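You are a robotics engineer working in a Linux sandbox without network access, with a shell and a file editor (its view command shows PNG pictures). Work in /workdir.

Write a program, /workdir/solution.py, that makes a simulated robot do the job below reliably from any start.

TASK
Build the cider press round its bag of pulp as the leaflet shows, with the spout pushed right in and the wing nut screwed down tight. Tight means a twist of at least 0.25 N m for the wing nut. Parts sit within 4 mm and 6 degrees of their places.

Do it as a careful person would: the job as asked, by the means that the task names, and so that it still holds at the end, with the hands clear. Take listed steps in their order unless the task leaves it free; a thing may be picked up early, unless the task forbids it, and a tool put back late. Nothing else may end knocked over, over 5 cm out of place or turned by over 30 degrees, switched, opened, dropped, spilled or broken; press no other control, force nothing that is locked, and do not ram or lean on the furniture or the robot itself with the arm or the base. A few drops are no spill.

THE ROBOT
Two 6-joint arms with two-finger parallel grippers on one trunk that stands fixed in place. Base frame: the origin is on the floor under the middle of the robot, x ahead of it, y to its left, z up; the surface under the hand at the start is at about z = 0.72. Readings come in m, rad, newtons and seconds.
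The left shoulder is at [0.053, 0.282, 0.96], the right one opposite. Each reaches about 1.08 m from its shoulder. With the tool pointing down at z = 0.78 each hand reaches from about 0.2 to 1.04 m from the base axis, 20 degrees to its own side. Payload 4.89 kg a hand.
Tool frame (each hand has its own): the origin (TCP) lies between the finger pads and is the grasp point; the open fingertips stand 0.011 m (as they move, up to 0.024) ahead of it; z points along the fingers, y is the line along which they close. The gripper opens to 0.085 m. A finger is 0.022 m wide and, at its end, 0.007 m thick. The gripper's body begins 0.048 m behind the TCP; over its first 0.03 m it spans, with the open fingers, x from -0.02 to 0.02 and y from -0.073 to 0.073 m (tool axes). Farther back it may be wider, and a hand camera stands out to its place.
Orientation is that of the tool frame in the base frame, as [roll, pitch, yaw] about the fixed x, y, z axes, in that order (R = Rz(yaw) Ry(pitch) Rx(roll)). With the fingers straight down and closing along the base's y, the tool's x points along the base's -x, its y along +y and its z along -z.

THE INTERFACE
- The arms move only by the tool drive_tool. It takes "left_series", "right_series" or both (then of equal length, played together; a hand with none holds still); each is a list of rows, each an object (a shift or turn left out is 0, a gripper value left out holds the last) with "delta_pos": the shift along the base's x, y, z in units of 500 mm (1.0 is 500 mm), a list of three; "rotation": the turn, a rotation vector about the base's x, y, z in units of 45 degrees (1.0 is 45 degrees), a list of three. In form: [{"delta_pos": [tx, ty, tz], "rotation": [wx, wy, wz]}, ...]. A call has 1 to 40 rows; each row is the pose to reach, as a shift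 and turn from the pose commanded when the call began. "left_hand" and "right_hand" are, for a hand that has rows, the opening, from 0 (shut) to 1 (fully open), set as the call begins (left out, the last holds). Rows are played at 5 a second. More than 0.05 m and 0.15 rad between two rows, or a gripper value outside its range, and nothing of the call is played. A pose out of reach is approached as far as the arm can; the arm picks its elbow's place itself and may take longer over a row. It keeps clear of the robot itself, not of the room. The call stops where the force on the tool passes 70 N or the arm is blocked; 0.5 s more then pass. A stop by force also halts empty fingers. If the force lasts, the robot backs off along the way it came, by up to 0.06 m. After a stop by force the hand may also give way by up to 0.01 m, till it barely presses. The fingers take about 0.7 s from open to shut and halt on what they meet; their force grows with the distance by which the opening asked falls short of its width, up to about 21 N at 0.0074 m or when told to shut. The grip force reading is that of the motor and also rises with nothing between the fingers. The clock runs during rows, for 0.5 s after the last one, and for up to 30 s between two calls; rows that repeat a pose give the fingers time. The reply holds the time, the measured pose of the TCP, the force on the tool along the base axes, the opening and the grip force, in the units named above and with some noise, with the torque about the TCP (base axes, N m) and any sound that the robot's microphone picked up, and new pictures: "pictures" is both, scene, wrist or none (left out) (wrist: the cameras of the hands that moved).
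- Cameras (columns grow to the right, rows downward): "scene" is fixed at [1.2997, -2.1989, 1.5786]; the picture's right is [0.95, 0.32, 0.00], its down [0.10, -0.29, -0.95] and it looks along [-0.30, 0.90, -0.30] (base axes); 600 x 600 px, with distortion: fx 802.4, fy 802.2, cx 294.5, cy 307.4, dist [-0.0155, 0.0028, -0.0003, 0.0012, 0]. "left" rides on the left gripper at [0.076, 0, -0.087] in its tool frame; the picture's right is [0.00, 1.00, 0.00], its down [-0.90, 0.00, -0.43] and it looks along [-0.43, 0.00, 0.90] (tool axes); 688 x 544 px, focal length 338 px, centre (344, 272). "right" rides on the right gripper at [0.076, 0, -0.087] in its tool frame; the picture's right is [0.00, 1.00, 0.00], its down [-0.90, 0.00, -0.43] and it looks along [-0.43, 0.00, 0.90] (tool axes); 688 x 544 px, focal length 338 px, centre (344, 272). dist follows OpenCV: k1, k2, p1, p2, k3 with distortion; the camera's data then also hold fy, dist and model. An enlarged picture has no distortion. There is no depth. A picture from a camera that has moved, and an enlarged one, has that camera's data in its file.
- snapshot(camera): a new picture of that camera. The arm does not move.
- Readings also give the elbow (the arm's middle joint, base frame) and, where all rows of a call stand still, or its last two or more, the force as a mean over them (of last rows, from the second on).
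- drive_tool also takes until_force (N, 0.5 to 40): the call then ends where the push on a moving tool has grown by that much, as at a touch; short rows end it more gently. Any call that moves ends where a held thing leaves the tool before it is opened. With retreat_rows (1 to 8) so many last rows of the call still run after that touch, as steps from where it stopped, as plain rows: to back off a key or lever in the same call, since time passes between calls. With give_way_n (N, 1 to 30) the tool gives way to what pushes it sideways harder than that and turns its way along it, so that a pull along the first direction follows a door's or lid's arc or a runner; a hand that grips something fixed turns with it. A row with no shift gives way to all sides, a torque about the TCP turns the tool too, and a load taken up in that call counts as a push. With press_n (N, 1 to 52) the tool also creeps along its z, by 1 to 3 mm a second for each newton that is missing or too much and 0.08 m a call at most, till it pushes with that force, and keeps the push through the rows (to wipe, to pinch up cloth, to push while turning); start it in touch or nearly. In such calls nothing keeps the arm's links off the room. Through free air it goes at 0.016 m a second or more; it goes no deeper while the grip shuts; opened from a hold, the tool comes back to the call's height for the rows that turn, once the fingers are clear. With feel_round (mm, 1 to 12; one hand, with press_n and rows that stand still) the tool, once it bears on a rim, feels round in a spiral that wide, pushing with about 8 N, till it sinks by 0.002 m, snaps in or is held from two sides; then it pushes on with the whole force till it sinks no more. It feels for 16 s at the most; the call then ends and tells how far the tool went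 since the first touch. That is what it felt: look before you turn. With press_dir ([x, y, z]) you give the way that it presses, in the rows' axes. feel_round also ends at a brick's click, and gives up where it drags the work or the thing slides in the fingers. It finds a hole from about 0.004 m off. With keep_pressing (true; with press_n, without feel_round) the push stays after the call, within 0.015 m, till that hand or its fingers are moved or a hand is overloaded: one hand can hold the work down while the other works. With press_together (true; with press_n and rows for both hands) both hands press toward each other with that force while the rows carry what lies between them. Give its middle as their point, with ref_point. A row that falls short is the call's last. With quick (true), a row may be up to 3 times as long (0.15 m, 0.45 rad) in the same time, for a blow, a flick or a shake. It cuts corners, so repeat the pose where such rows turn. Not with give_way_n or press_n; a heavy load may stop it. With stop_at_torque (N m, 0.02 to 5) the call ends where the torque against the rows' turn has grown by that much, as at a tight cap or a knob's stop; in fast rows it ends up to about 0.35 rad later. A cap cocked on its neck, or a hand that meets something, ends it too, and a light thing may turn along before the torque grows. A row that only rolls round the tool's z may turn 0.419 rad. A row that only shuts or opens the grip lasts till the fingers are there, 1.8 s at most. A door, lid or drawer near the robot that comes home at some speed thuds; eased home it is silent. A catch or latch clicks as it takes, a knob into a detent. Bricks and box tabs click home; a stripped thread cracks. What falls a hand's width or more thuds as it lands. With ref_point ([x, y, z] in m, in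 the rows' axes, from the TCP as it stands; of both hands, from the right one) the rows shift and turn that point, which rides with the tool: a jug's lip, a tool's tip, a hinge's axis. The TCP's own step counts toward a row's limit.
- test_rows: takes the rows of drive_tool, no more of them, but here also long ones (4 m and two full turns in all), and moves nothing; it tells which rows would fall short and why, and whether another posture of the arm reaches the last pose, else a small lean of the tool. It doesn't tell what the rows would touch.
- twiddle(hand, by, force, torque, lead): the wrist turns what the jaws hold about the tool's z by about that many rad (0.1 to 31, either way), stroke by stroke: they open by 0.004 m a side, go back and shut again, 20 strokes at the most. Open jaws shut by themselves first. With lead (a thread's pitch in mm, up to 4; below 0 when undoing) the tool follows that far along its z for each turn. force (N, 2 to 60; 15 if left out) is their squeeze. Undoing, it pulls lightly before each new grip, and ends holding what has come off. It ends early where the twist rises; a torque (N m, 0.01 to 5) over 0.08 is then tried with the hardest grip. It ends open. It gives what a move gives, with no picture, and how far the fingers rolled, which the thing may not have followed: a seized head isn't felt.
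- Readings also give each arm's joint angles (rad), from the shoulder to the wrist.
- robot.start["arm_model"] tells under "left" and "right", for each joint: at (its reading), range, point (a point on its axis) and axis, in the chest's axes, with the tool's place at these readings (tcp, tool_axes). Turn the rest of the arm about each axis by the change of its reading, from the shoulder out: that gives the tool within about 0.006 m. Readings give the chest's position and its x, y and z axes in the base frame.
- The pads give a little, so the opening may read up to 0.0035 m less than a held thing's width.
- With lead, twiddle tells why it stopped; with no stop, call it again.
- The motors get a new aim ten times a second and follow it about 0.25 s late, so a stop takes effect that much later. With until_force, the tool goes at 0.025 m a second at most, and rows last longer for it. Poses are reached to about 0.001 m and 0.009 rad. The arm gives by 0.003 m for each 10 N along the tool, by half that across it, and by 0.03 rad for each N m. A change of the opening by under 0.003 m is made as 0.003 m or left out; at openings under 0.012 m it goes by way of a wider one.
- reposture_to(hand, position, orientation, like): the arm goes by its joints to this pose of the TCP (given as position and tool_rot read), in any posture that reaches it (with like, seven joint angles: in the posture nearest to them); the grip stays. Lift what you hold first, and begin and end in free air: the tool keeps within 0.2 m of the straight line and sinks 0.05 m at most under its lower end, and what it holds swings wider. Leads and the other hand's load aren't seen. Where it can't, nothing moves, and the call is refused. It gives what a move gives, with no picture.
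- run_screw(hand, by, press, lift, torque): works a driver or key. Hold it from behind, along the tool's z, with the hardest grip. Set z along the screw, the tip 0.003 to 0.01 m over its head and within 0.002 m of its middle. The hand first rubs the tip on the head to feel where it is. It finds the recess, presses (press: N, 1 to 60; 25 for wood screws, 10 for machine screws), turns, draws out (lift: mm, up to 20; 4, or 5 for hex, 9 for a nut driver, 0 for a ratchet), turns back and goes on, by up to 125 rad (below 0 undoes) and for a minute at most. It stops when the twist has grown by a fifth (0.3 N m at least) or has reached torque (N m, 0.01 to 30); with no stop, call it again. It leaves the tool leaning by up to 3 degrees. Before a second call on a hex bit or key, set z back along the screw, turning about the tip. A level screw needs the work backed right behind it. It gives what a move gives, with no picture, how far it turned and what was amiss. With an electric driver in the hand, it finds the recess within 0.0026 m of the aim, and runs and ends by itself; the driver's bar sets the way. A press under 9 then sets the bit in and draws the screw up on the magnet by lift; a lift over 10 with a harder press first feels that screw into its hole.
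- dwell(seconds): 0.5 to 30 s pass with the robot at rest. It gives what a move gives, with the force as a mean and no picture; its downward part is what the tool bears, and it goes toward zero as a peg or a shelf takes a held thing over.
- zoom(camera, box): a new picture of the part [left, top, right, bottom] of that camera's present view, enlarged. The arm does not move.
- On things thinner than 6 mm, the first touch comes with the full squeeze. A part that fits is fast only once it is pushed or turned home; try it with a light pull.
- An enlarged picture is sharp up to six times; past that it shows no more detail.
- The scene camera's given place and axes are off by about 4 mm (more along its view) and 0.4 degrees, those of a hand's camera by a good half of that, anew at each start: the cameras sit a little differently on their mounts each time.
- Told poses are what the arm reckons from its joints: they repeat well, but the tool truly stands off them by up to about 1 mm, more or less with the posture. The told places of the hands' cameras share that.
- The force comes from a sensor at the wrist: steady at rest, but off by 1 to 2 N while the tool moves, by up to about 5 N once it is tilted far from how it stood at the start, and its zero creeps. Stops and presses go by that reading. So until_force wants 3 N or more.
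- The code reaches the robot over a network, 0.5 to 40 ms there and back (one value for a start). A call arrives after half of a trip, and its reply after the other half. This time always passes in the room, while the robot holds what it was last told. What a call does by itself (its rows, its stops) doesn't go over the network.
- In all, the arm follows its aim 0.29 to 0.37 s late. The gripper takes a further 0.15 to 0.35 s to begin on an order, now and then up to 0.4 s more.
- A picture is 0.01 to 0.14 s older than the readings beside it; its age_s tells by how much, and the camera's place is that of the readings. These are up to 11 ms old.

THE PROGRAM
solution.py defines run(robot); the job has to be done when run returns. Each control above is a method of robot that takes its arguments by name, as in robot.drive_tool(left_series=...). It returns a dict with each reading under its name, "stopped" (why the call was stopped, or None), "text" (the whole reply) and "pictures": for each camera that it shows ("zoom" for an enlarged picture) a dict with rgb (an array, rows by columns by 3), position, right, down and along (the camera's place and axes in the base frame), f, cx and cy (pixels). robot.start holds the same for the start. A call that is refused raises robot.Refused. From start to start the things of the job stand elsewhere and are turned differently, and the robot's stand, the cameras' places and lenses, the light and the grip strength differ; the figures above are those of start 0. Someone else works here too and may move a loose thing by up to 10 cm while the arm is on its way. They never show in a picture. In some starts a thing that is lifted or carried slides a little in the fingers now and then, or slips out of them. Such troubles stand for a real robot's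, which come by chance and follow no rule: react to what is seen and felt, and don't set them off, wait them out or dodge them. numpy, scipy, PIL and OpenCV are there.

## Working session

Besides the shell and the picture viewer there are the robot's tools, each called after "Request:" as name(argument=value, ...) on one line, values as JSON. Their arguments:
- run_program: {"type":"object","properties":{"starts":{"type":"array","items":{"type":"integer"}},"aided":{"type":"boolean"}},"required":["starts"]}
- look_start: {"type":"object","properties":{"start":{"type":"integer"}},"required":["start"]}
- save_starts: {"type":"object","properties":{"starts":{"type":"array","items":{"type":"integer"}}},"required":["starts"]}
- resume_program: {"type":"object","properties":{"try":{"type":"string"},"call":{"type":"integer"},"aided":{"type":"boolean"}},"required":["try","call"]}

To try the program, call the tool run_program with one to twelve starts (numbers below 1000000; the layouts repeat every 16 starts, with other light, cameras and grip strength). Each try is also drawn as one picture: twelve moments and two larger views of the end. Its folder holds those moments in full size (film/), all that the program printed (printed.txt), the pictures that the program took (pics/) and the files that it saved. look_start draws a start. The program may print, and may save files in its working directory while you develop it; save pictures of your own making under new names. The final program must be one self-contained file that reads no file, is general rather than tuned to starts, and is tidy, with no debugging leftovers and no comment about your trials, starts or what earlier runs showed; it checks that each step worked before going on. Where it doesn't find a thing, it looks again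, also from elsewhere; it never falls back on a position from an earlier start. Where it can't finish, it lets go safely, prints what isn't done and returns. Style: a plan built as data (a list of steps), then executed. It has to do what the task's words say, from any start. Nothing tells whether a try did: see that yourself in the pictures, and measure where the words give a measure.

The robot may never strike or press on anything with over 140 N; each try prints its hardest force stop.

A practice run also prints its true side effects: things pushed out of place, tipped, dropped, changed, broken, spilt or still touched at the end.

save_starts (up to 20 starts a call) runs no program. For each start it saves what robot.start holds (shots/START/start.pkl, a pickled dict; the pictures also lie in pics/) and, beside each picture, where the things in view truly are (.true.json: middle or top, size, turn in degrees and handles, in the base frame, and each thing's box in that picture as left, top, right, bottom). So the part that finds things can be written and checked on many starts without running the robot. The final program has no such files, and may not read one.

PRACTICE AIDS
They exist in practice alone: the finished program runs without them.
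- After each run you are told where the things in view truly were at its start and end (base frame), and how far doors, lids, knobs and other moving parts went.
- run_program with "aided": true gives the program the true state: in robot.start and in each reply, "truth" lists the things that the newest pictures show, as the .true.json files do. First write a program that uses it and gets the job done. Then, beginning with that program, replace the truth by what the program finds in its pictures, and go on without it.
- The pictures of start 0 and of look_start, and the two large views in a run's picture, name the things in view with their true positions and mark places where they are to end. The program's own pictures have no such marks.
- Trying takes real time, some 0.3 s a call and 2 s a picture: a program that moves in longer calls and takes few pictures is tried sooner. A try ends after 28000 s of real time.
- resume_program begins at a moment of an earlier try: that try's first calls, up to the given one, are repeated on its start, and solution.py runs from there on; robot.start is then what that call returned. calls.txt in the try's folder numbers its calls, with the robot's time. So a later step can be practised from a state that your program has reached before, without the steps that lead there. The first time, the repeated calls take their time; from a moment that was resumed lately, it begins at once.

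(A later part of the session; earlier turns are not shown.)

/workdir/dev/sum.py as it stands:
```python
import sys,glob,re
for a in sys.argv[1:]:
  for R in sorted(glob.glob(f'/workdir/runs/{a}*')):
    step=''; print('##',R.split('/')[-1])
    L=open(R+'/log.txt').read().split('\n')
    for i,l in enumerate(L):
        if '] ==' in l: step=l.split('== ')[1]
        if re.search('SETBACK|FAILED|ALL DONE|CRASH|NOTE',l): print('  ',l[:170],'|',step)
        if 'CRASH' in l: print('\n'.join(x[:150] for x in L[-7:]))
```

```bash
cd /workdir && cat src/65_fallen.py
```

```text
# ---------------------------------------------------------------------------------------------
# Parts that have fallen
# ---------------------------------------------------------------------------------------------

SEARCH_STEP, SEARCH_REACH = 0.006, 0.27
GUTTER_DEPTH = 0.02
SEARCH_PLACES = [(0.55, -0.15), (0.55, -0.52), (0.55, 0.22), (0.75, -0.33), (0.75, 0.05)]
MOST_LEAN = 1.1
SLOT_OFFSETS = (0.0, 0.004, -0.004, 0.008, -0.008)
FREE = np.array([0.003, 0.003, 0.003, 0.1, 0.1, 0.1])


def across_ring(width, height):
    return [(shift(z=height) @ turn(z=angle), width) for angle in ANY_TURN[:12]]


def across_wall(radius, height):
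    return [(turn(z=angle) @ shift(radius, 0, height / 2) @ turn(x=np.pi / 2), height) for angle in ANY_TURN[::2]]


# Where the fingers can close on a fallen part: a frame whose y runs from pad to pad, and the width there.
PINCHES = {
    A_STAVE: [(shift(z=height) @ turn(z=angle), width) for height in (0.108, 0.08)
              for angle, width in ((0, STAVE_WIDTH), (np.pi / 2, STAVE_THICKNESS))],
    THE_SPOUT: [(shift(0.005, 0, 0.007), SPOUT_WIDTH), (shift(z=0.004) @ turn(z=np.pi / 2), SPOUT_LENGTH),
                (shift(0.008, 0, 0.007) @ turn(x=np.pi / 2), SPOUT_HEIGHT)],
    THE_HOOP: [(turn(z=angle) @ shift(TAB_RADIUS, 0, 0.03) @ turn(z=np.pi / 2), 0.004) for angle in (0, np.pi)]
    + across_wall(0.079, HOOP_HEIGHT),
    THE_PLATE: across_ring(0.046, 0.025) + across_wall(0.055, 0.014),
    THE_BLOCK: across_ring(0.054, BLOCK_HEIGHT / 2) + across_wall(0.018, BLOCK_HEIGHT),
    THE_WASHER: across_ring(0.042, WASHER_HEIGHT / 2) + across_wall(0.014, WASHER_HEIGHT),
    THE_NUT: across_ring(0.036, NUT_HEIGHT / 2) + across_wall(0.008, NUT_HEIGHT),
}


def lean(pose):
    """The angle between a pose's z and straight down."""
    return np.arccos(np.clip(-pose[2, 2], -1, 1))


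def as_fallen(kind, width):
    """The kind as it is seen and held when it lies anyhow, with that width between the fingers."""
    points = kind.solid.outline[::3, :3]
    return replace(kind, shape=kind.solid, held=None, columns=np.c_[points, np.full(len(points), 0.002)],
                   width=width, opening=min(width + 0.018, FULL_OPENING))


def fallen_grips(kind, pose, table):
    """The ways to grip a thing that lies at that pose: each a penalty, the thing as it is then held, and the grip."""
    ends = [pose, pose @ shift(z=kind.height) @ turn(x=np.pi)] if kind.reversible else [pose]
    for end, (frame, width) in product(ends, PINCHES[kind]):
        thing = Thing(as_fallen(kind, width), end)
        fingers = np.vstack([gripper_balls(opening) for opening in (width + 0.005, thing.kind.opening)])
        tips = grid([-0.011, 0.011], [-width / 2 - 0.007, width / 2 + 0.007], [fingertip(width)])
        for angle, roll in product(ANY_TURN, (0, np.pi)):
            aimed = frame @ turn(y=angle) @ turn(z=roll)
            rising = (end @ aimed)[2]
            for depth in (0.008, 0.003) if lean(end @ aimed) < MOST_LEAN else ():
                grip = aimed @ shift(z=(depth - 0.011 * abs(rising[0])) / -rising[2] - fingertip(width))
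                balls = moved_balls(end @ grip, fingers)
                if (apply(end @ grip, tips)[:, 2].min() > table + 0.0005 and (balls[:, 2] - balls[:, 3]).min() > table
                        and (cdist(balls[:, :3], thing.outline()) - balls[:, 3:]).min() > 0):
                    yield lean(end @ aimed) + 40 * (0.008 - depth), thing, grip


def tumbles(kind):
    """Rotations that between them come near every way in which a thing of that kind can lie."""
    step = min(0.25, 1.2 * SEARCH_STEP / kind.size)
    steepest = np.pi / 2 if kind.reversible or kind is THE_HOOP else np.pi
    spins = {A_STAVE: ANY_TURN[:12:6], THE_NUT: ANY_TURN[:12], THE_SPOUT: ANY_TURN}.get(kind, [0.0])
    return [turn(z=bearing) @ turn(y=tilt) @ turn(z=spin)
            for tilt in np.linspace(0, steepest, int(steepest / step) + 2)
            for bearing in np.linspace(0, 2 * np.pi, int(2 * np.pi * np.sin(tilt) / step) + 1, endpoint=False)
            for spin in spins]


def polished(views, kind, pose, doubt):
    """The pose of a thing that lies anyhow, with its points within doubt of where that pose has them."""
    centred = shift(*kind.middle)
    trials = np.random.default_rng(0).normal(size=(4, 400, 6)) * (1, 1, 1, 1 / kind.size, 1 / kind.size, 1 / kind.radius)
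    trials[:, 0] = 0
    for spread, steps in zip(doubt * np.array([0.6, 0.4, 0.25, 0.15]), trials):
        pose = views.best(kind.solid, pose @ centred @ twist(steps * spread) @ inv(centred), spread)
        pose = views.best(kind.solid, turned_copies(pose, 0.05), spread)
    return views.fit(kind.solid, pose, FREE, (0.002, 0.0012), pose @ centred)


class Rescuer(Handler):
    """Finds parts that lie anyhow, and stands them up again."""

    def fetch(self, kind, suits, which=None):
        """Returns a hand that holds a thing of that kind in a way that suits where it is going."""
        for hand in self.hands:
            if hand.load is not None and hand.load.kind is kind:
                if suits(hand, inv(hand.gripped)) > 0:
                    return hand
                self.put_on_table(hand, self.free_pose(hand))
        if self.missing(kind):
            self.find_again(kind)
        thing = self.known(kind)[0] if which is None else which()
        choice = self.choose(thing, suits)
        log('choice', kind.name, choice.rating, choice.hand.side, six(choice.grip @ inv(DOWN)), six(choice.pose))  #DEV
        if choice.rating <= 0:
            self.pass_on(thing, suits)
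            return self.fetch(kind, suits, which)
        self.take(thing, choice)
        return choice.hand

    def find_again(self, kind):
        """Find a missing part, and stand it up again if it has fallen."""
        for attempt in range(6):
            self.fallen = []
            if kind is A_STAVE:
                self.count_staves()
            elif attempt == 0:
                with suppress(Setback):
                    self.survey(kind)
            if not self.missing(kind):
                return
            pose = self.find_fallen(kind)
            if kind.reversible and pose[2, 2] < 0:
                pose = pose @ shift(z=kind.height) @ turn(x=np.pi)
            if kind is not A_STAVE and pose[2, 2] > np.cos(0.1) and pose[2, 3] < self.table + 0.004:
                return self.things.append(Thing(kind, shift(*pose[:2, 3], self.table) @ turn(z=heading(pose))))
            self.fallen = [Thing(as_fallen(kind, 0.0), pose)]
            hand = self.pick_up(kind, pose)
            if hand is not None:
                self.set_up(hand)
            elif self.known(kind):    # A stave can wait till the racks are empty.
                return
            else:
                self.drag_out(self.fallen[0])
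        raise Setback(f'the {kind.name} could not be stood up again')

    def look_round(self, place, points=None):
        """Views of a place from four sides, enlarged to the points if any are given."""
        pictures = []
        hands = sorted((hand for hand in self.hands if hand.load is None), key=lambda hand: norm(hand.base - place))
        for side in (-2.3, -0.8, 0.8, 2.3):
            for hand in hands:
                view = self.viewpoint(hand, place, 0.33, side, 0.3 * np.cos(side), 0.3 * np.sin(side))
                if view is not None and self.rating(hand, [view], FULL_OPENING, 0.0) > 0:
                    self.travel(hand, view, FULL_OPENING)
                    pictures.append(hand.look(points))
                    break
        return Views(pictures) if len(pictures) > 1 else None

    def find_fallen(self, kind):
        """The pose of a thing that lies anyhow, looked for first where it was last seen."""
        enough = 0.35 if kind is THE_HOOP else 0.55
        for x, y in [self.last_seen[:2], *SEARCH_PLACES]:
            place = np.array([x, y, self.table + 0.05])
            views = self.look_round(place)
            pose = views and self.search_fallen(views, kind, place)
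            dump(self, kind, place, views, pose)  #DEV
            if pose is None or views.support(kind.solid, pose, 0.001) < 0.7 * enough:
                continue
            middle = apply(pose, kind.middle)
            self.fallen = [Thing(as_fallen(kind, 0.0), pose)]
            views = self.look_round(middle, middle + 1.3 * (self.fallen[0].outline() - middle)) or views
            pose, self.fallen = polished(views, kind, pose, 0.004), []
            log('NOTE fallen', kind.name, views.support(kind.solid, pose, 0.001), apply(pose, kind.middle), pose[:3, 2], pose[:3, 0])  #DEV
            dump(self, kind, None, views, pose)  #DEV
            if views.support(kind.solid, pose, 0.001) > enough:
                return pose
        raise Setback(f'the {kind.name} could not be found')

    def reliefs(self, corner, count):
        """Height maps of what a thing may rest on: the table, the things, and those with the pan's gutter.

        They have a cell to a millimetre. A last map shows what is near enough to lean on.
        """
        maps = np.full((4, count, count), self.table, np.float32)
        for x, y, top, radius in sorted(self.columns(), key=lambda column: column[2]):
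            centre = np.round((np.array([y, x]) - corner[::-1]) * 1000).astype(int).tolist()
            heights = top, top - GUTTER_DEPTH * (radius == RIM_RADIUS), top
            for relief, height, margin in zip(maps[1:], heights, (-3, -3, 8)):
                cv2.circle(relief, centre, int(radius * 1000) + margin, height, -1)
        return maps

    def resting_poses(self, views, kind, place):
        """Batches of poses near the place, in which a thing is held up and shows its colour in the views."""
        spots = grid(span(SEARCH_REACH, SEARCH_STEP), span(SEARCH_REACH, SEARCH_STEP), [self.table]) + (*place[:2], 0)
        above = grid(span(0.012, 0.012), span(0.012, 0.012), np.arange(0.005, 0.26, 0.01))
        spots = spots[[(views.votes(kind.solid.colour, spot + above) > 1).any() for spot in spots], :2]
        corner = place[:2] - SEARCH_REACH - 0.1
        maps = self.reliefs(corner, int(2000 * (SEARCH_REACH + 0.1)))

        def cells(offsets):
            return np.round(offsets[:, :2] * 1000).astype(int) @ (maps.shape[2], 1)

        under = cells(spots - corner)
        for rotation in tumbles(kind):
            centred = rotation @ shift(*-kind.middle)
            points = apply(centred, kind.solid.outline[::5, :3])
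            *lifts, leaning = maps.reshape(4, -1).take(cells(points)[:, None] + under, 1) - np.float32(points[:, 2:])
            heights = np.array([lift.max(0) for lift in lifts])
            downhill = points[points[:, 2].argmin(), :2]
            ahead = points[:, :2] @ downhill / max(norm(downhill), 1e-6)
            kept = abs(np.diff(heights, axis=0, prepend=0)) > 0.003
            for side in (ahead > -0.008, ahead < 0.008):
                kept &= leaning[side].max(0) > heights - 0.006
            poses = np.tile(centred, (kept.sum(), 1, 1))
            poses[:, :3, 3] += np.c_[spots[kept.nonzero()[1]], heights[kept]]
            coloured = (views.votes(kind.solid.colour, apply(poses, kind.solid.faces)) > 1).mean(1) > 0.8
            if coloured.any():
                yield poses[coloured]

    def search_fallen(self, views, kind, place):
        """The likeliest pose of a thing that lies anyhow near the place, or None."""
        rough = kind.solid._replace(outline=kind.solid.outline[::5])
        batches = [poses[np.argsort(-views.scores(rough, poses, 0.004))[:20]]
                   for poses in self.resting_poses(views, kind, place)]
        if not batches:
            return None
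        poses = np.concatenate(batches)
        scores, middles = views.scores(kind.solid, poses, 0.004), apply(poses, kind.middle)
        others = [thing.pose for thing in self.known(kind)]
        others += [self.pan.pose @ thing.pose for thing in self.built if thing.kind is kind]
        taken = np.vstack([np.empty((0, 3))] + [apply(other, kind.solid.faces) for other in others])

        def is_new(poses):
            return cdist(apply(poses, kind.middle), taken).min(1, initial=1.0) > 0.015

        scores, found = scores * is_new(poses), []
        while len(found) < 12 and scores.max() > 0:
            best = scores.argmax()
            found.append(polished(views, kind, poses[best], 0.006))
            CANDS.append((scores[best], views.support(kind.solid, found[-1], 0.001), found[-1]))  #DEV
            scores[(norm(middles - middles[best], axis=1) < 0.02) & (poses[:, :3, 2] @ poses[best, :3, 2] > 0.8)] = 0
        return max((pose for pose in found if is_new(pose[None])[0]),
                   key=lambda pose: views.support(kind.solid, pose, 0.001), default=None)

    def can_work_at(self, hand, tool, opening):
        """A rating of the hand's way to a fallen thing, along its fingers."""
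        if (moved_balls(tool, gripper_balls(opening))[:, 2:] @ (1, -1)).min() < self.table - 0.005:
            return -1
        return self.rating(hand, [tool, tool @ shift(z=-HOVER)], opening, HOVER, self.fallen)

    def slot_for(self, hand, kind, grip):
        """A pose in a free slot of a rack for a stave that is held by that grip, or None."""
        slots = [(rack, rack.pose @ shift(x, y, RACK_FLOOR)) for rack in self.known(A_RACK) for x, y in RACK_SLOTS]
        rests = [slot @ turn(z=angle) for rack, slot in slots for angle in kind.turns
                 if self.gaps(slot[None, :3, 3] + (0, 0, RACK_HEIGHT), ignore=[rack, *self.fallen])[0] > 0.02]
        ratings = [self.rating(hand, [pose @ grip], kind.opening, HOVER, self.fallen) for pose in rests]
        return rests[np.argmax(ratings)] if max(ratings, default=-1) > 0.3 else None

    def rest_for(self, hand, kind, grip, tipped):
        """A pose in which to set down a thing that is held by that grip, tipped by so much, or None."""
        if kind.solid is SOLID_STAVE and not tipped:
            return self.slot_for(hand, kind, grip)
        axis = np.cross(grip[:3, 2], (0, 0, -1))
        stance = turn(*axis * tipped / max(norm(axis), 1e-6)) @ shift(*-kind.middle)
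        stance = shift(z=-apply(stance, kind.solid.outline[:, :3])[:, 2].min()) @ stance
        places = [shift(*place) @ turn(z=angle) for place in self.free_places(kind.size)[:60:6]
                  for angle in ANY_TURN[::3]]
        ratings = [self.can_work_at(hand, place @ stance @ grip, kind.opening) for place in places]
        places = [places[index] for index in np.argsort(ratings)[::-1] if ratings[index] > 0.3]
        if kind.solid is SOLID_STAVE:    # It is only laid down so that a hand can take it from there to a rack.
            takers = [(taker, thing.pose @ hold, thing.kind.opening)
                      for (_, thing, hold), taker in product(fallen_grips(A_STAVE, stance, 0.0), self.hands)
                      if lean(hold) < MOST_LEAN and self.slot_for(taker, thing.kind, hold) is not None]
            places = (place for place in places
                      if any(self.can_work_at(taker, place @ tool, opening) > 0.7 for taker, tool, opening in takers))
        return next((place @ stance for place in places), None)

    @staticmethod
    def tippings(kind, grip):
        """How far from upright a thing held by that grip can be set down, the least first."""
        angles = (0.0, np.pi / 2) if kind.solid is SOLID_STAVE else np.arange(0, 1.7, 0.2)
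        return [angle for angle in angles if abs(lean(grip) - angle) < MOST_LEAN]

    def pick_up(self, kind, pose):
        """Take up a fallen thing by the grip that lets it be set down most nearly upright.

        Returns the hand, or None if no hand can get at it.
        """
        ways = [(penalty + 4 * tipped + 0.8 * abs(lean(grip) - tipped), thing, grip, tipped)
                for penalty, thing, grip in fallen_grips(kind, pose, self.table) for tipped in self.tippings(kind, grip)]
        hands = [hand for hand in self.hands if hand.load is None]
        for (_, thing, grip, tipped), hand in product(sorted(ways, key=lambda way: way[0]), hands):
            tool = thing.pose @ grip
            if (not any(norm(difference(tool, tried)) < 0.1 for tried in self.fumbles)
                    and self.can_work_at(hand, tool, thing.kind.opening) > 0.2
                    and self.rest_for(hand, thing.kind, grip, tipped) is not None):
                break
        else:
            return None
        log('NOTE pick', hand.side, thing.kind.width, tipped, lean(tool), lean(grip), grip[:3, 3])  #DEV
        self.fumbles.append(tool)
        self.travel(hand, tool @ shift(z=-HOVER), thing.kind.opening)
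        self.grasp(hand, thing, grip)
        self.fallen, self.last_seen = [], hand.tool[:3, 3]
        if hand.load.outline(hand.tool)[:, 2].max() < self.table + 0.04:
            self.lift(hand)
        rises = (shift(z=rise) @ hand.aim for rise in np.arange(0.01, 0.2, 0.02))
        clear = next((tool for tool in rises if self.room([tool], hand.width, hand.load) > 0.012), hand.aim)
        if hand.touch(hand.raised(clear, 0.0), 12, 0.005):
            self.let_go(hand)
            raise Setback(f'the {kind.name} is caught')
        if not hand.holds():
            raise Setback(f'the {kind.name} did not come up with the fingers')
        return hand

    def stand_in_slot(self, hand, slot):
        """Feel for a rack's slot with a stave that is held across its width; returns whether it went in."""
        above = [shift(z=RACK_HEIGHT + 0.006) @ slot @ shift(offset) @ inv(hand.load.pose) for offset in SLOT_OFFSETS]
        self.travel(hand, above[0])
        for offset, tool in zip(SLOT_OFFSETS, above):
            hand.move(tool)
            if self.lower(hand, slot @ shift(offset), RACK_HEIGHT - RACK_FLOOR) < 0.009:
                return True
            hand.move(tool, step=0.02)
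        return False

    def set_up(self, hand):
        """Set a fallen thing down again as nearly upright as may be: a stave in a rack, all else on the table."""
        kind, grip = hand.load.kind, inv(hand.load.pose)
        for tipped in self.tippings(kind, grip):
            pose = self.rest_for(hand, kind, grip, tipped)
            if pose is None:
                continue
            log('NOTE rest', tipped, six(pose))  #DEV
            if tipped or kind.solid is not SOLID_STAVE:
                self.travel(hand, shift(z=0.04) @ pose @ grip)
                hand.touch(shift(z=-0.02) @ pose @ grip, 4)
            elif not self.stand_in_slot(hand, pose):
                continue
            self.let_go(hand)
            return
        raise Setback(f'there is no free place for the {kind.name}')
```

```bash
cd /workdir && cat src/70_job.py
```

```text
# ---------------------------------------------------------------------------------------------
# The steps of the leaflet
# ---------------------------------------------------------------------------------------------

SPOUT_SEAT = shift(SOCKET_MOUTH + SPOUT_LENGTH / 2 - SOCKET_DEPTH, 0, SPOUT_FLOOR) @ turn(z=np.pi)
SPOUT_RUN = SOCKET_DEPTH + 0.006
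STAVE_TOPS = POCKET_FLOOR + STAVE_LENGTH
HOOP_SEAT = shift(z=STAVE_TOPS - 0.015) @ turn(z=np.pi / 2)
BASKET = [Thing(THE_SPOUT, SPOUT_SEAT)] + [Thing(A_STAVE, pocket(number)) for number in range(POCKET_COUNT)]
# Shifts and turns of the pan that keep it near its place, the smallest first.
PAN_SLIDES = sorted((way for way in grid(span(0.04, 0.02), span(0.04, 0.02), [0], [0], [0], span(0.45, 0.15))
                     if norm(way[:2]) < 0.045), key=lambda way: norm(way * (1, 1, 1, 1, 1, 0.08)))
# How fingers can stand against the rim: their angle round it from across the socket, and their lean out and aside.
BRACES = sorted(product((0.0, 0.2, -0.2, 0.4, -0.4), (0.1, 0.35, 0.6), (0.0, 0.3, -0.3)),
                key=lambda brace: abs(np.array(brace)) @ (0.8, 0.1, 0.1))
NUT_TWIST, MOST_STROKES = 0.38, 20
NUT_START = shift(z=SPINDLE_HEIGHT - 0.0047)


class Job(Rescuer):
    def find_pan(self):
        self.survey(THE_PAN)

    def calibrate_camera(self, side):
        self.calibrate(next(hand for hand in self.hands if hand.side == side))

    def find_parts(self):
        self.count_staves()
        if len(self.known(A_STAVE)) != POCKET_COUNT:
            raise Setback(f'only {len(self.known(A_STAVE))} staves were found')
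        self.survey(*LOOSE_PARTS)
        places = [thing.pose[:3, 3] for thing in self.things]
        places += list(apply(self.known(THE_LEAFLET)[0].pose, grid([0.03], [-0.2, 0.2], [0.0])))
        self.ground = cv2.convexHull(np.float32(places)[:, :2].copy())

    # The spout

    def spout_tools(self, grip):
        return [self.pan.pose @ shift(out) @ SPOUT_SEAT @ grip for out in (SPOUT_RUN, 0.008)]

    def backstop(self, pusher, tools):
        """How the other hand's shut fingers can best stand against the pan while this one pushes."""
        hand, choices = self.other(pusher), []
        bodies = np.vstack([pusher.body(tool) for tool in (*tools, shift(z=HOVER) @ tools[0])])
        outward = shift(*self.pan.pose[:3, 0] * -0.01)
        for (angle, lean_out, lean_aside), yaw in product(BRACES, (0, np.pi)):
            tool = (self.pan.pose @ turn(z=np.pi + angle) @ shift(RIM_RADIUS + 0.0015, 0, RIM_HEIGHT - 0.013)
                    @ turn(lean_aside) @ turn(y=lean_out) @ shift(0.011) @ turn(z=yaw) @ DOWN @ shift(z=-fingertip(0)))
            rating = self.rating(hand, [outward @ tool], 0.0, 0.08)
            if rating > 0:
                rating = min(rating, (self.apart(hand.body(tool), bodies) - ARM_SPACING) / 0.03)
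            choices.append(Choice(rating * (1 - abs(angle)), hand, None, tool))
            if best_of(choices).rating > 1 - abs(angle):
                break
        return best_of(choices)

    def suits_spout(self, hand, grip):
        tools = self.spout_tools(grip)
        rating = self.rating(hand, tools, SPOUT_WIDTH + 0.012, 0.08, self.known(THE_SPOUT))
        lying = (self.pan.pose @ shift(SPOUT_RUN) @ SPOUT_SEAT)[:3, 3] + self.pan.pose[:3, 0] * 0.021
        if self.gaps(lying[None], 0.013, self.known(THE_SPOUT))[0] < 0.004:
            return -1
        return min(rating, self.backstop(hand, tools).rating) if rating > 0 else rating

    def access(self, pan):
        """Above 0 where, with the pan at that pose, the spout can be put in and the parts near by taken up."""
        trial, moved = copy(self), Thing(THE_PAN, pan)
        trial.things = [moved if thing is self.pan else thing for thing in self.things]
        rating = max(trial.suits_spout(hand, grip) for grip in THE_SPOUT.grips for hand in self.hands)
        for part in (thing for thing in self.things if thing.kind in LOOSE_PARTS):
            if rating > 0 and norm(part.pose[:2, 3] - pan[:2, 3]) < 0.3:
                trial.things, trial.built = [moved, part], [] if part.kind is THE_SPOUT else BASKET
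                rating = min(rating, max(0.01, trial.choose(part, anywhere).rating))
        return rating

    def make_room(self):
        """If things are too close to the pan, slide it a little way by its socket."""
        start = self.pan.pose
        choices = [Choice(self.access(start) + 0.4, None, None, start)]
        for way in twist(PAN_SLIDES):
            if best_of(choices).rating > 0.6:
                break
            bulk = moved_balls(start @ way, THE_PAN.columns)
            if self.gaps(bulk[:, :3] * (1, 1, 0), bulk[:, 3:], [self.pan]).min() > 0.002:
                pick = best_of(Choice(self.rating(hand, [start @ grip, start @ way @ grip], THE_PAN.opening, HOVER,
                                                  [self.pan]), hand, grip, way)
                               for hand in self.hands for grip in THE_PAN.grips if hand.load is None)
                if pick.rating > 0:
                    choices.append(pick._replace(rating=min(pick.rating + 0.4, self.access(start @ way))))
        rating, hand, grip, way = best_of(choices)
        if rating <= 0:
            raise Setback('there is no room in front of the socket')
        if hand is not None:
            log('NOTE room', rating, hand.side, six(way))  #DEV
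            self.slide_pan(hand, grip, way)

    def slide_pan(self, hand, grip, way):
        self.view_pan(hand)
        self.travel(hand, self.pan.pose @ grip @ shift(z=-0.045), THE_PAN.opening)
        if hand.touch(self.pan.pose @ grip, 6, 0.004):
            raise Setback('the fingers met something on their way to the socket')
        hand.rest(0.0)
        hand.play(hand.way(hand.aim, self.pan.pose @ way @ grip, 0.002, 0.015), until_force=30)
        log('slid', hand.force, hand.width)  #DEV
        self.pan.pose = shift(*(hand.tool @ inv(grip))[:2, 3], self.table) @ turn(z=heading(hand.tool @ inv(grip)))
        hand.rest(THE_PAN.opening)
        hand.move(shift(z=HOVER) @ hand.aim)
        self.view_pan(hand)

    def brace_pan(self, pusher, grip):
        """Bring one hand near the socket, and stand the other against the pan from the opposite side."""
        self.view_pan(self.other(pusher))
        tools = self.spout_tools(grip)
        stop, outward = self.backstop(pusher, tools), shift(*self.pan.pose[:3, 0] * -0.01)
        log('backstop', stop.rating, six(stop.pose @ inv(DOWN), self.pan.pose))  #DEV
        moves = [(pusher, shift(z=0.03) @ tools[0], None if pusher.load else THE_SPOUT.opening),
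                 (stop.hand, shift(z=0.04) @ outward @ stop.pose, 0.0)]
        inner, outer = sorted(moves, key=lambda move: move[1][0, 3])
        self.travel(*inner)
        self.travel(*outer, alone=False)
        if stop.hand.touch(outward @ stop.pose, 5, 0.004):
            raise Setback('the fingers met something beside the pan')
        stop.hand.touch(inv(outward) @ stop.pose, 4, 0.001)
        log('backstop at', six(stop.hand.tool, stop.pose), stop.hand.force)  #DEV

    def measure_socket(self, hand, doubt):
        """Bring the pan's place up to date from its socket alone; returns the picture."""
        picture = hand.look(apply(self.pan.pose, dots(0.035, RIM_HEIGHT) + (0.145, 0, 0)))
        slides = self.pan.pose @ twist(grid(span(doubt, 0.0005), span(0.003, 0.0005), *[[0]] * 4))
        pose = picture.fit(SOCKET, picture.best(SOCKET, slides, 0.0005),
                           [0.001, 0.002, 1e-5, 1e-5, 1e-5, 1e-3], (0.001, 0.0006), noise=0.0005)
        log('socket', picture.support(SOCKET, pose), six(pose, self.pan.pose))  #DEV
        mark(picture, SOCKET, pose, 'socket')  #DEV
        if picture.support(SOCKET, pose) > 0.5:
            self.pan.pose = pose
        return picture

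    def start_spout(self, hand):
        """Bring the spout's end into the mouth of the socket."""
        for aside, up in NUDGES:
            self.measure_load(hand)
            hand.move(self.spout_tools(inv(hand.load.pose))[0])
            self.measure_load(hand)
            self.measure_socket(hand, 0.002)
            start, end = (self.pan.pose @ shift(out, aside, up) @ SPOUT_SEAT @ inv(hand.load.pose)
                          for out in (SPOUT_RUN, SOCKET_DEPTH - 0.007))
            hand.move(start)
            hand.touch(end, 8, 0.001)
            log('start', six(hand.tool, end), hand.force)  #DEV
            if norm(hand.tool[:3, 3] - end[:3, 3]) < 0.004:
                return
            hand.move(start, step=0.01)
        raise Setback('the spout does not enter its socket')

    def push_spout(self, hand, force):
        """Push the spout home and let go."""
        inward = -self.pan.pose[:3, 0]
        left = (self.pan.pose @ SPOUT_SEAT - hand.tool @ hand.load.pose)[:3, 3] @ inward
        hand.touch(shift(*inward * (left + 0.03)) @ hand.aim, force, 0.001)
        log('pushed', six(hand.tool @ hand.load.pose, self.pan.pose @ SPOUT_SEAT), hand.force @ self.pan.pose[:3, :3], hand.reading['stopped'])  #DEV
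        self.let_go(hand)

    def spout_in_socket(self, hand):
        """The spout's pose in the pan's frame as seen by a hand above the socket, or None if it is not there."""
        picture = self.measure_socket(hand, 0.015)
        slides = self.pan.pose @ SPOUT_SEAT @ twist(grid(span(0.024, 0.0005), *[[0]] * 5))
        pose = picture.fit(SPOUT_END, picture.best(SPOUT_END, slides, 0.0005), [0.01, 0.002, 1e-5, 1e-5, 1e-5, 0.02],
                           (0.001, 0.0006))
        log('spout', six(pose, self.pan.pose @ SPOUT_SEAT), picture.support(SPOUT_END, pose, 0.0006))  #DEV
        mark(picture, SPOUT_END, pose, 'spout in')  #DEV
        return inv(self.pan.pose) @ pose if picture.support(SPOUT_END, pose, 0.0006) > 0.4 else None

    def spout_choices(self):
        return [Choice(self.suits_spout(hand, grip), hand, grip, None) for grip in THE_SPOUT.grips for hand in self.hands]

    def fit_spout(self):
        pose = None
        if self.missing(THE_SPOUT) and norm(self.last_seen - (self.pan.pose @ SPOUT_SEAT)[:3, 3]) < 0.06:
            _, hand, grip, _ = best_of(self.spout_choices())
            self.travel(hand, shift(z=HOVER) @ self.pan.pose @ SPOUT_SEAT @ grip, THE_SPOUT.opening)
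            pose = self.spout_in_socket(hand)
        if pose is None:
            if self.missing(THE_SPOUT):
                self.find_again(THE_SPOUT)
            self.make_room()
            needed = 0.6 * best_of(self.spout_choices()).rating
            hand = self.fetch(THE_SPOUT, lambda hand, grip: self.suits_spout(hand, grip) - needed)
            grip = inv(hand.gripped)
        self.brace_pan(hand, grip)
        if pose is None:
            self.start_spout(hand)
        for force, play in ((26, 0.0015), (34, 0.002), (40, 0.003)):
            if hand.load is None:
                self.grasp(hand, Thing(THE_SPOUT, self.pan.pose @ pose), grip)
            self.push_spout(hand, force)
            pose = self.spout_in_socket(hand)
            if pose is None:
                break
            if (inv(SPOUT_SEAT) @ pose)[0, 3] > -play:
                self.built.append(Thing(THE_SPOUT, SPOUT_SEAT))
                other, outward = self.other(hand), shift(*self.pan.pose[:3, 0] * -0.015)
                other.move(outward @ other.aim, shift(z=0.08) @ outward @ other.aim)
                return
        raise Setback('the spout is not right in its socket')

    def measure_pan_afresh(self):
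        self.view_pan(self.nearest_hand(self.pan.pose[:3, 3]))

    # Parts that go in from above

    def build_in(self, kind, seat, clear, mouth, which=None):
        """Fetch a part, set it on its seat from above and see that it sits there."""
        def placing(hand, grip):
            return self.best_turn(hand, kind, self.pan.pose @ seat, grip, kind.width + 0.012, clear)

        def suits(hand, grip):
            return placing(hand, grip).rating

        if self.missing(kind) and self.sits(self.nearest_hand(self.pan.pose[:3, 3]), kind, seat):
            return
        if kind is THE_PLATE and self.known(kind):    # Once it is held, it hides the pan from its hand's camera.
            self.view_pan(self.choose(self.known(kind)[0], suits).hand)
        hand = self.fetch(kind, suits, which)
        seat = inv(self.pan.pose) @ placing(hand, inv(hand.load.pose)).pose
        self.put_in(hand, seat, clear, mouth)
        self.let_go(hand, max(HOVER, mouth))
        if not self.sits(hand, kind, seat):
            raise Setback(f'the {kind.name} is not in its place')

    def sits(self, hand, kind, seat):
        """Whether the hand's camera shows a part in that seat; if so, it counts as built in."""
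        place = self.pan.pose @ seat
        picture = hand.look(apply(place, np.vstack([kind.shape.outline[:, :3], dots(0.02, kind.height)])))
        pose = picture.best(kind.outer, nearby(place, 0.006, 0.001), 0.001)
        if kind.marks is not None:
            pose = picture.best(kind.marks, turned_copies(pose, 0.02, np.pi / 2), 0.001)
        pose = picture.fit(kind.shape, pose, [0.01, 0.01, 0.002, 1e-4, 1e-4, 0.1])
        log('confirm', kind.name, picture.support(kind.outer, pose, 0.0006), six(pose, place))  #DEV
        mark(picture, kind.shape, pose, 'set ' + kind.name)  #DEV
        error = difference(pose, place)
        if (picture.support(kind.outer, pose, 0.0006) < 0.45 or norm(error[:3]) > 0.004
                or kind is THE_HOOP and abs(error[5]) > 0.09):
            return False
        self.built.append(Thing(kind, inv(self.pan.pose) @ pose if kind is THE_NUT else seat))
        return True

    def stave_for(self, number):
        """The stave for this pocket, such that all that are left can be reached with their pockets."""
        staves = self.known(A_STAVE)
        bases = [hand.base[:2] for hand in self.hands]
        to_staves = cdist(bases, [stave.pose[:2, 3] for stave in staves])
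        to_pockets = cdist(bases, [(self.pan.pose @ pocket(k))[:2, 3] for k in range(number, POCKET_COUNT)])
        reach = np.maximum(to_pockets[:, :, None], to_staves[:, None, :] - 0.03).min(0)
        return staves[linear_sum_assignment(np.exp(30 * reach[:len(staves)]))[1][0]]

    def set_stave(self, number):
        self.build_in(A_STAVE, pocket(number), STAVE_LENGTH + 0.015, RIM_HEIGHT - POCKET_FLOOR,
                      lambda: self.stave_for(number))

    def set_hoop(self):
        self.build_in(THE_HOOP, HOOP_SEAT, 0.04, 0.018)

    def stack_height(self):
        return BAG_HEIGHT + sum(thing.kind.height for thing in self.built
                                if thing.kind in (THE_PLATE, THE_BLOCK, THE_WASHER))

    def slip_on_spindle(self, kind):
        height = self.stack_height()
        self.build_in(kind, shift(z=height), SPINDLE_HEIGHT - height + 0.015, SPINDLE_HEIGHT - height)

    # The wing nut

    def wound_back(self, hand, pose, grip, turns):
        """Of the nut's turns about its axis, the one from which the wrist has a good stroke."""
        options = [pose @ turn(z=angle) for angle in turns]
        reached = [option for option in options if hand.ease(option @ grip, shift(z=0.04) @ option @ grip) > 0]
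        return min(reached, key=lambda option: abs(hand.roll(option @ grip) - np.pi / 2), default=None)

    def suits_nut(self, hand, grip):
        start = self.wound_back(hand, self.pan.pose @ NUT_START, grip, ANY_TURN)
        if start is None or grip[2, 2] > -0.999:
            return -1
        return self.rating(hand, [start @ grip, start @ turn(z=-np.pi) @ grip], THE_NUT.opening, 0.04)

    def stroke(self, hand):
        """Turn the nut clockwise by a half turn, bearing lightly on it; returns whether it has come tight."""
        start, grip = hand.aim @ hand.load.pose, inv(hand.load.pose)
        near = start[2, 3] - self.table < self.stack_height() + 0.003
        angles = np.arange(0, hand.roll(hand.aim) + np.pi / 2, 0.06 if near else 0.13)
        stopped = hand.play([start @ turn(z=-angle) @ grip for angle in angles], press_n=5, stop_at_torque=0.22)
        log('stroke', six(hand.tool @ hand.load.pose, self.pan.pose), hand.force, hand.moment, hand.width, stopped)  #DEV
        while stopped and hand.roll(hand.aim) > -2.6:
            hand.play([hand.aim @ hand.load.pose @ turn(z=-0.03) @ grip] * 3)
            log('fine', six(hand.tool @ hand.load.pose, self.pan.pose), hand.force, hand.moment, hand.width)  #DEV
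            if hand.moment[2] > NUT_TWIST:
                return True
        return False

    def on_spindle(self, hand):
        x, y, z = (inv(self.pan.pose) @ hand.tool @ hand.load.pose)[:3, 3]
        return np.hypot(x, y) < 0.01 and z < NUT_START[2, 3] + 0.002

    def leave_nut(self, hand):
        """Let go of the nut on the spindle; returns its pose in the pan's frame."""
        pose = inv(self.pan.pose) @ self.let_go(hand, 0.04).pose
        return shift(z=pose[2, 3]) @ turn(z=heading(pose))

    def start_nut(self):
        if self.built[-1].kind is THE_NUT or (self.missing(THE_NUT) and self.sits(
                self.nearest_hand(self.pan.pose[:3, 3]), THE_NUT, NUT_START)):
            return
        hand = self.fetch(THE_NUT, self.suits_nut)
        top = self.wound_back(hand, self.pan.pose @ NUT_START, inv(hand.load.pose), ANY_TURN)
        self.put_in(hand, inv(self.pan.pose) @ top, 0.025, 0.005, 0.003)
        self.stroke(hand)
        if not self.sits(hand, THE_NUT, self.leave_nut(hand)):
            raise Setback('the wing nut is not on the spindle')

    def tighten_nut(self):
        nut, grip = self.built[-1], THE_NUT.grips[0]
        hand = min(self.hands, key=lambda hand: norm(hand.aim[:2, 3] - self.pan.pose[:2, 3]))
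        for _ in range(MOST_STROKES):
            pose = self.wound_back(hand, self.pan.pose @ nut.pose, grip, THE_NUT.turns)
            self.travel(hand, shift(z=0.04) @ pose @ grip, THE_NUT.width + 0.014)
            picture = hand.look(apply(pose, dots(0.045, NUT_HEIGHT)))
            seen = picture.fit(NUT, picture.best(WINGS, turned_copies(pose, 0.03, np.pi / 2), 0.001),
                               [0.002, 0.002, 0.002, 1e-4, 1e-4, 0.1])
            log('nut', picture.support(NUT, seen), six(seen, pose), six(seen, self.pan.pose))  #DEV
            mark(picture, NUT, seen, 'nut')  #DEV
            if picture.support(NUT, seen) < 0.4:
                raise Setback('the wing nut is not where it was left')
            self.grasp(hand, Thing(THE_NUT, self.wound_back(hand, seen, grip, THE_NUT.turns)), grip)
            tight = self.stroke(hand)
            nut.pose = self.leave_nut(hand)
            if tight:
                if nut.pose[2, 3] > self.stack_height() + 0.004:
                    raise Setback('the wing nut binds above the washer')
                return
        raise Setback('the wing nut does not come tight')

    def recover(self):
        """After a setback, lift the hands off whatever they touch, and look at the pan again."""
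        for hand in self.hands:
            if hand.load is not None and not hand.holds():
                hand.load, self.last_seen = None, hand.tool[:3, 3]
            elif hand.load is not None and hand.load.kind is THE_NUT and self.on_spindle(hand):
                self.built = [thing for thing in self.built if thing.kind is not THE_NUT]
                self.built.append(Thing(THE_NUT, self.leave_nut(hand)))
            hand.move(hand.raised(hand.aim, min(hand.aim[2, 3] + 0.04, self.table + 0.4)), step=0.02)
            if hand.load is not None and hand.load.kind.shape.solid:
                self.set_up(hand)
        if self.known(THE_PAN):
            self.measure_pan_afresh()

    def withdraw(self):
        """Set down what the hands still hold, and take them clear."""
        for hand in self.hands:
            if hand.load is not None and hand.holds():
                self.put_on_table(hand, self.free_pose(hand))
        self.park()


Step = namedtuple('Step', 'aim action arguments', defaults=[()])

PLAN = [
    Step('find the leaflet', Job.find_leaflet),
    Step('find the pan', Job.find_pan),
    *(Step(f'calibrate the {side} camera', Job.calibrate_camera, (side,)) for side in ('right', 'left')),
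    Step('find the parts', Job.find_parts),
    Step('push the spout into its socket', Job.fit_spout),
    Step('see where the pan now stands', Job.measure_pan_afresh),
    *(Step(f'stand stave {number + 1} in its pocket', Job.set_stave, (number,)) for number in range(POCKET_COUNT)),
    Step('put the hoop over the staves', Job.set_hoop),
    *(Step(f'slip the {kind.name} on the spindle', Job.slip_on_spindle, (kind,))
      for kind in (THE_PLATE, THE_BLOCK, THE_WASHER)),
    Step('start the wing nut on the spindle', Job.start_nut),
    Step('screw the wing nut down tight', Job.tighten_nut),
    Step('take the hands clear', Job.park),
]
ATTEMPTS = 5


def succeeds(job, step):
    for attempt in range(ATTEMPTS):
        try:
            if attempt:
                job.recover()
            step.action(job, *step.arguments)
            return True
        except Exception as setback:    # Whatever it was, the hands must not be left as they are.
            print(f'Setback while trying to {step.aim}: {setback}.')
            log('SETBACK', setback, '' if isinstance(setback, Setback) else 'CRASH ' + traceback.format_exc())  #DEV
    return False


def run(robot):
    job = Job(robot)
    for index, step in enumerate(PLAN):
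        if not succeeds(job, step):
            succeeds(job, Step('let go safely', Job.withdraw))
            print('Not done:', '; '.join(step.aim for step in PLAN[index:]) + '.')
            return
    print('The press is built, and its wing nut is tight.')
```

```bash
cd /workdir && python dev/sum.py 028 | cut -c1-220 | head -60; cat dev/r2.py; cat dev/build.py; cat dev/fz.sh
```

```text
## 028_start23
   [133] NOTE drop stave [0.5236, -0.3157, 1.1347] | stand stave 2 in its pocket 186
   [133] SETBACK the stave slipped (emulated)  | stand stave 2 in its pocket 186
   [172] NOTE fallen stave 0.8439 [0.5789, -0.3971, 0.7245] [0.6091, -0.7931, 0.0012] [-0.0052, -0.0025, 1.0] | stand stave 2 in its pocket 186
   [172] NOTE pick right 0.027 0.0 0.5225 1.0472 [0.0232, 0.0, 0.1214] | stand stave 2 in its pocket 186
   [178] NOTE rest 0.0 [505.5, -415.3, 725.4, -0.0, -0.0, 299.8] | stand stave 2 in its pocket 186
   [255] NOTE drop stave [0.6014, -0.2591, 1.1356] | stand stave 5 in its pocket 514
   [255] SETBACK the stave slipped (emulated)  | stand stave 5 in its pocket 514
   [294] NOTE fallen stave 0.8222 [0.5836, -0.2783, 0.7804] [0.0038, 0.1937, 0.9811] [-0.0205, -0.9808, 0.1938] | stand stave 5 in its pocket 514
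   [294] NOTE pick left 0.027 0.0 0.0668 0.2618 [0.0043, 0.0, 0.124] | stand stave 5 in its pocket 514
   [300] NOTE rest 0.0 [488.3, -359.9, 725.4, -0.0, -0.0, -2841.7] | stand stave 5 in its pocket 514
   [368] NOTE drop stave [0.5229, 0.063, 1.1347] | stand stave 7 in its pocket 514
   [368] SETBACK the stave slipped (emulated)  | stand stave 7 in its pocket 514
   [410] NOTE fallen stave 0.909 [0.5519, 0.0182, 0.7238] [-0.6254, 0.7803, -0.003] [-0.0027, 0.0016, 1.0] | stand stave 7 in its pocket 514
   [410] NOTE pick left 0.027 1.5708 0.0032 1.5708 [0.0209, 0.0, 0.08] | stand stave 7 in its pocket 514
   [416] NOTE rest 1.5708 [740.0, 44.0, 724.1, 1209.2, -1209.2, 1209.2] | stand stave 7 in its pocket 514
   [456] NOTE fallen stave 0.9773 [0.7404, -0.0209, 0.7234] [-0.0022, -1.0, 0.0011] [-0.0057, 0.0011, 1.0] | stand stave 7 in its pocket 514
   [456] NOTE pick left 0.027 0.0 0.5247 1.0472 [0.0232, 0.0, 0.1214] | stand stave 7 in its pocket 514
   [463] NOTE rest 0.0 [453.7, 171.6, 725.4, 0.0, 0.0, -31.0] | stand stave 7 in its pocket 514
   [544] NOTE drop stave [0.5492, -0.0175, 1.1345] | stand stave 10 in its pocket 532
   [544] SETBACK the stave slipped (emulated)  | stand stave 10 in its pocket 532
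   [586] NOTE fallen stave 0.9586 [0.4969, 0.0987, 0.7436] [-0.9415, 0.1223, 0.314] [0.3137, -0.0225, 0.9493] | stand stave 10 in its pocket 532
   [586] NOTE pick left 0.027 0.0 0.2048 1.0472 [0.0156, 0.0, 0.117] | stand stave 10 in its pocket 532
   [591] NOTE rest 0.0 [451.8, 113.7, 725.4, 0.0, 0.0, -32.4] | stand stave 10 in its pocket 532
   [653] NOTE drop stave [0.4893, 0.0821, 1.1345] | stand stave 12 in its pocket 532
   [653] SETBACK the stave slipped (emulated)  | stand stave 12 in its pocket 532
   [696] NOTE fallen stave 0.9175 [0.5496, 0.1593, 0.7233] [-0.9998, 0.0187, -0.0016] [0.0015, -0.0055, -1.0] | stand stave 12 in its pocket 532
   [696] NOTE pick left 0.027 0.0 0.5252 1.0472 [-0.0232, 0.0, 0.1214] | stand stave 12 in its pocket 532
   [703] NOTE rest 0.0 [450.5, 84.5, 725.4, 0.0, 0.0, -33.1] | stand stave 12 in its pocket 532
   [725] NOTE rest 1.5708 [496.0, 280.0, 724.1, 0.0, 1570.8, 0.0] | stand stave 12 in its pocket 532
   [766] NOTE fallen stave 0.9062 [0.5591, 0.2789, 0.7239] [1.0, 0.005, 0.0009] [0.001, -0.007, -1.0] | stand stave 12 in its pocket 532
   [766] NOTE pick left 0.027 0.0 0.5227 1.0472 [-0.0232, 0.0, 0.1214] | stand stave 12 in its pocket 532
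   [772] NOTE rest 0.0 [450.5, 84.6, 725.4, 0.0, 0.0, -33.3] | stand stave 12 in its pocket 532
   [793] NOTE rest 1.5708 [496.0, 280.0, 724.1, 0.0, 1570.8, 0.0] | stand stave 12 in its pocket 532
   [833] NOTE fallen stave 0.9267 [0.5598, 0.2801, 0.7234] [0.9999, -0.0144, 0.0006] [0.0007, 0.0068, -1.0] | stand stave 12 in its pocket 532
   [833] NOTE pick right 0.027 0.0 0.5242 1.0472 [-0.0232, 0.0, 0.1214] | stand stave 12 in its pocket 532
   [841] NOTE rest 0.0 [394.0, 57.4, 725.4, 0.0, 0.0, -33.5] | stand stave 12 in its pocket 532
   [863] NOTE rest 1.5708 [380.0, -144.0, 724.1, -1209.2, 1209.2, 1209.2] | stand stave 12 in its pocket 532
   [901] NOTE fallen stave 0.9411 [0.3808, -0.0813, 0.7239] [0.005, -1.0, 0.0036] [-0.0088, 0.0036, 1.0] | stand stave 12 in its pocket 532
   [901] NOTE pick left 0.027 0.0 0.5201 1.0472 [0.0232, 0.0, 0.1214] | stand stave 12 in its pocket 532
   [909] NOTE rest 0.0 [455.4, 229.7, 725.4, -0.0, 0.0, -33.3] | stand stave 12 in its pocket 532
   [979] ALL DONE | stand stave 14 in its pocket 549
import resource
RESUME = None
def save_state(job, index):
    def th(t): return None if t is None else (t.kind.name, t.pose)
    d = dict(index=index, call=CALLS[0], table=job.table, ground=job.ground, things=[th(t) for t in job.things], built=[th(t) for t in job.built],
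             hands=[{k: (th(v) if k == 'load' else v) for k, v in h.__dict__.items() if k not in ('robot', 'reading')} for h in job.hands],
             rest={k: v for k, v in job.__dict__.items() if k not in ('robot', 'hands', 'things', 'built', 'table', 'ground', 'fallen')})
    pickle.dump(d, open('states.pkl', 'ab'))
    print(index, CALLS[0], PLAN[index].aim if index < len(PLAN) else 'end', file=open('steps.txt', 'a'))
def load_state(robot, run, index):
    f = open(f'/workdir/runs/{run}/states.pkl', 'rb')
    while True:
        d = pickle.load(f)
        if d['index'] == index: break
    s = int(run.split('start')[1]); now = robot.start
    robot.__dict__['start'] = pickle.load(open(f'/workdir/dev/starts/{s}.pkl', 'rb'))
    job = Job(robot); kinds = {k.name: k for k in globals().values() if isinstance(k, Kind)}
    def th(t): return None if t is None else Thing(kinds[t[0]], t[1])
    job.table, job.ground, job.things, job.built = d['table'], d['ground'], [th(t) for t in d['things']], [th(t) for t in d['built']]
    job.__dict__.update(d['rest']); job.old = 'last_seen' not in d['rest']
    for h, v in zip(job.hands, d['hands']):
        h.__dict__.update(v); h.load = th(v['load']); h.reading = now
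    CALLS[0] = d['call']
    return job
def begin(robot):
    robot = Counted(robot)
    if RESUME:
        job = load_state(robot, *RESUME)
        return job, RESUME[1] + (job.old and RESUME[1] > 5)
    os.makedirs('/workdir/dev/starts', exist_ok=True)
    pickle.dump(dict(robot.start), open('/workdir/dev/starts/%s.pkl' % os.getcwd().split('start')[-1], 'wb'))
    return Job(robot), 0
def run(robot):
    import traceback
    job, first = begin(robot)
    try:
        for index, step in list(enumerate(PLAN))[first:]:
            save_state(job, index); log('==', step.aim, resource.getrusage(0).ru_maxrss // 1000)
            if not succeeds(job, step):
                log('FAILED', step.aim); print('FAILED', step.aim)
                succeeds(job, Step('let go safely', Job.withdraw))
                return
        log('ALL DONE'); print('ALL DONE')
    except Exception:
        log('CRASH', traceback.format_exc()); print('CRASH')
import sys,glob,re
parts=[open(f).read() for f in sorted(glob.glob('/workdir/src/*.py'))]
mode=sys.argv[1] if len(sys.argv)>1 else 'dev'
if mode=='final':
    text=''.join(l for l in ''.join(parts).splitlines(True) if not l.rstrip().endswith('#DEV'))
else:
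    text=parts[0]+open('/workdir/dev/devtop.py').read()+''.join(parts[1:])
    for f in sys.argv[2:]: text+='\n\n'+open(f).read()
open('/workdir/solution.py','w').write(text)
compile(text,'solution.py','exec'); print(len(text.splitlines()),'lines')
#!/bin/bash
# usage: fz.sh SEEDS [KIND]
export OMP_NUM_THREADS=1
(python /workdir/dev/fuzz.py "range(0,16,2)" "$1" $2 > /tmp/f0.txt 2>&1 &  python /workdir/dev/fuzz.py "range(1,16,2)" "$1" $2 > /tmp/f1.txt 2>&1; wait); cat /tmp/f0.txt /tmp/f1.txt | grep -v "ok gap 0.0[6-9].*\[\] \|ok gap 0.1.*\[\] " | cut -c1-200;  cat /tmp/f0.txt /tmp/f1.txt | wc -l
```

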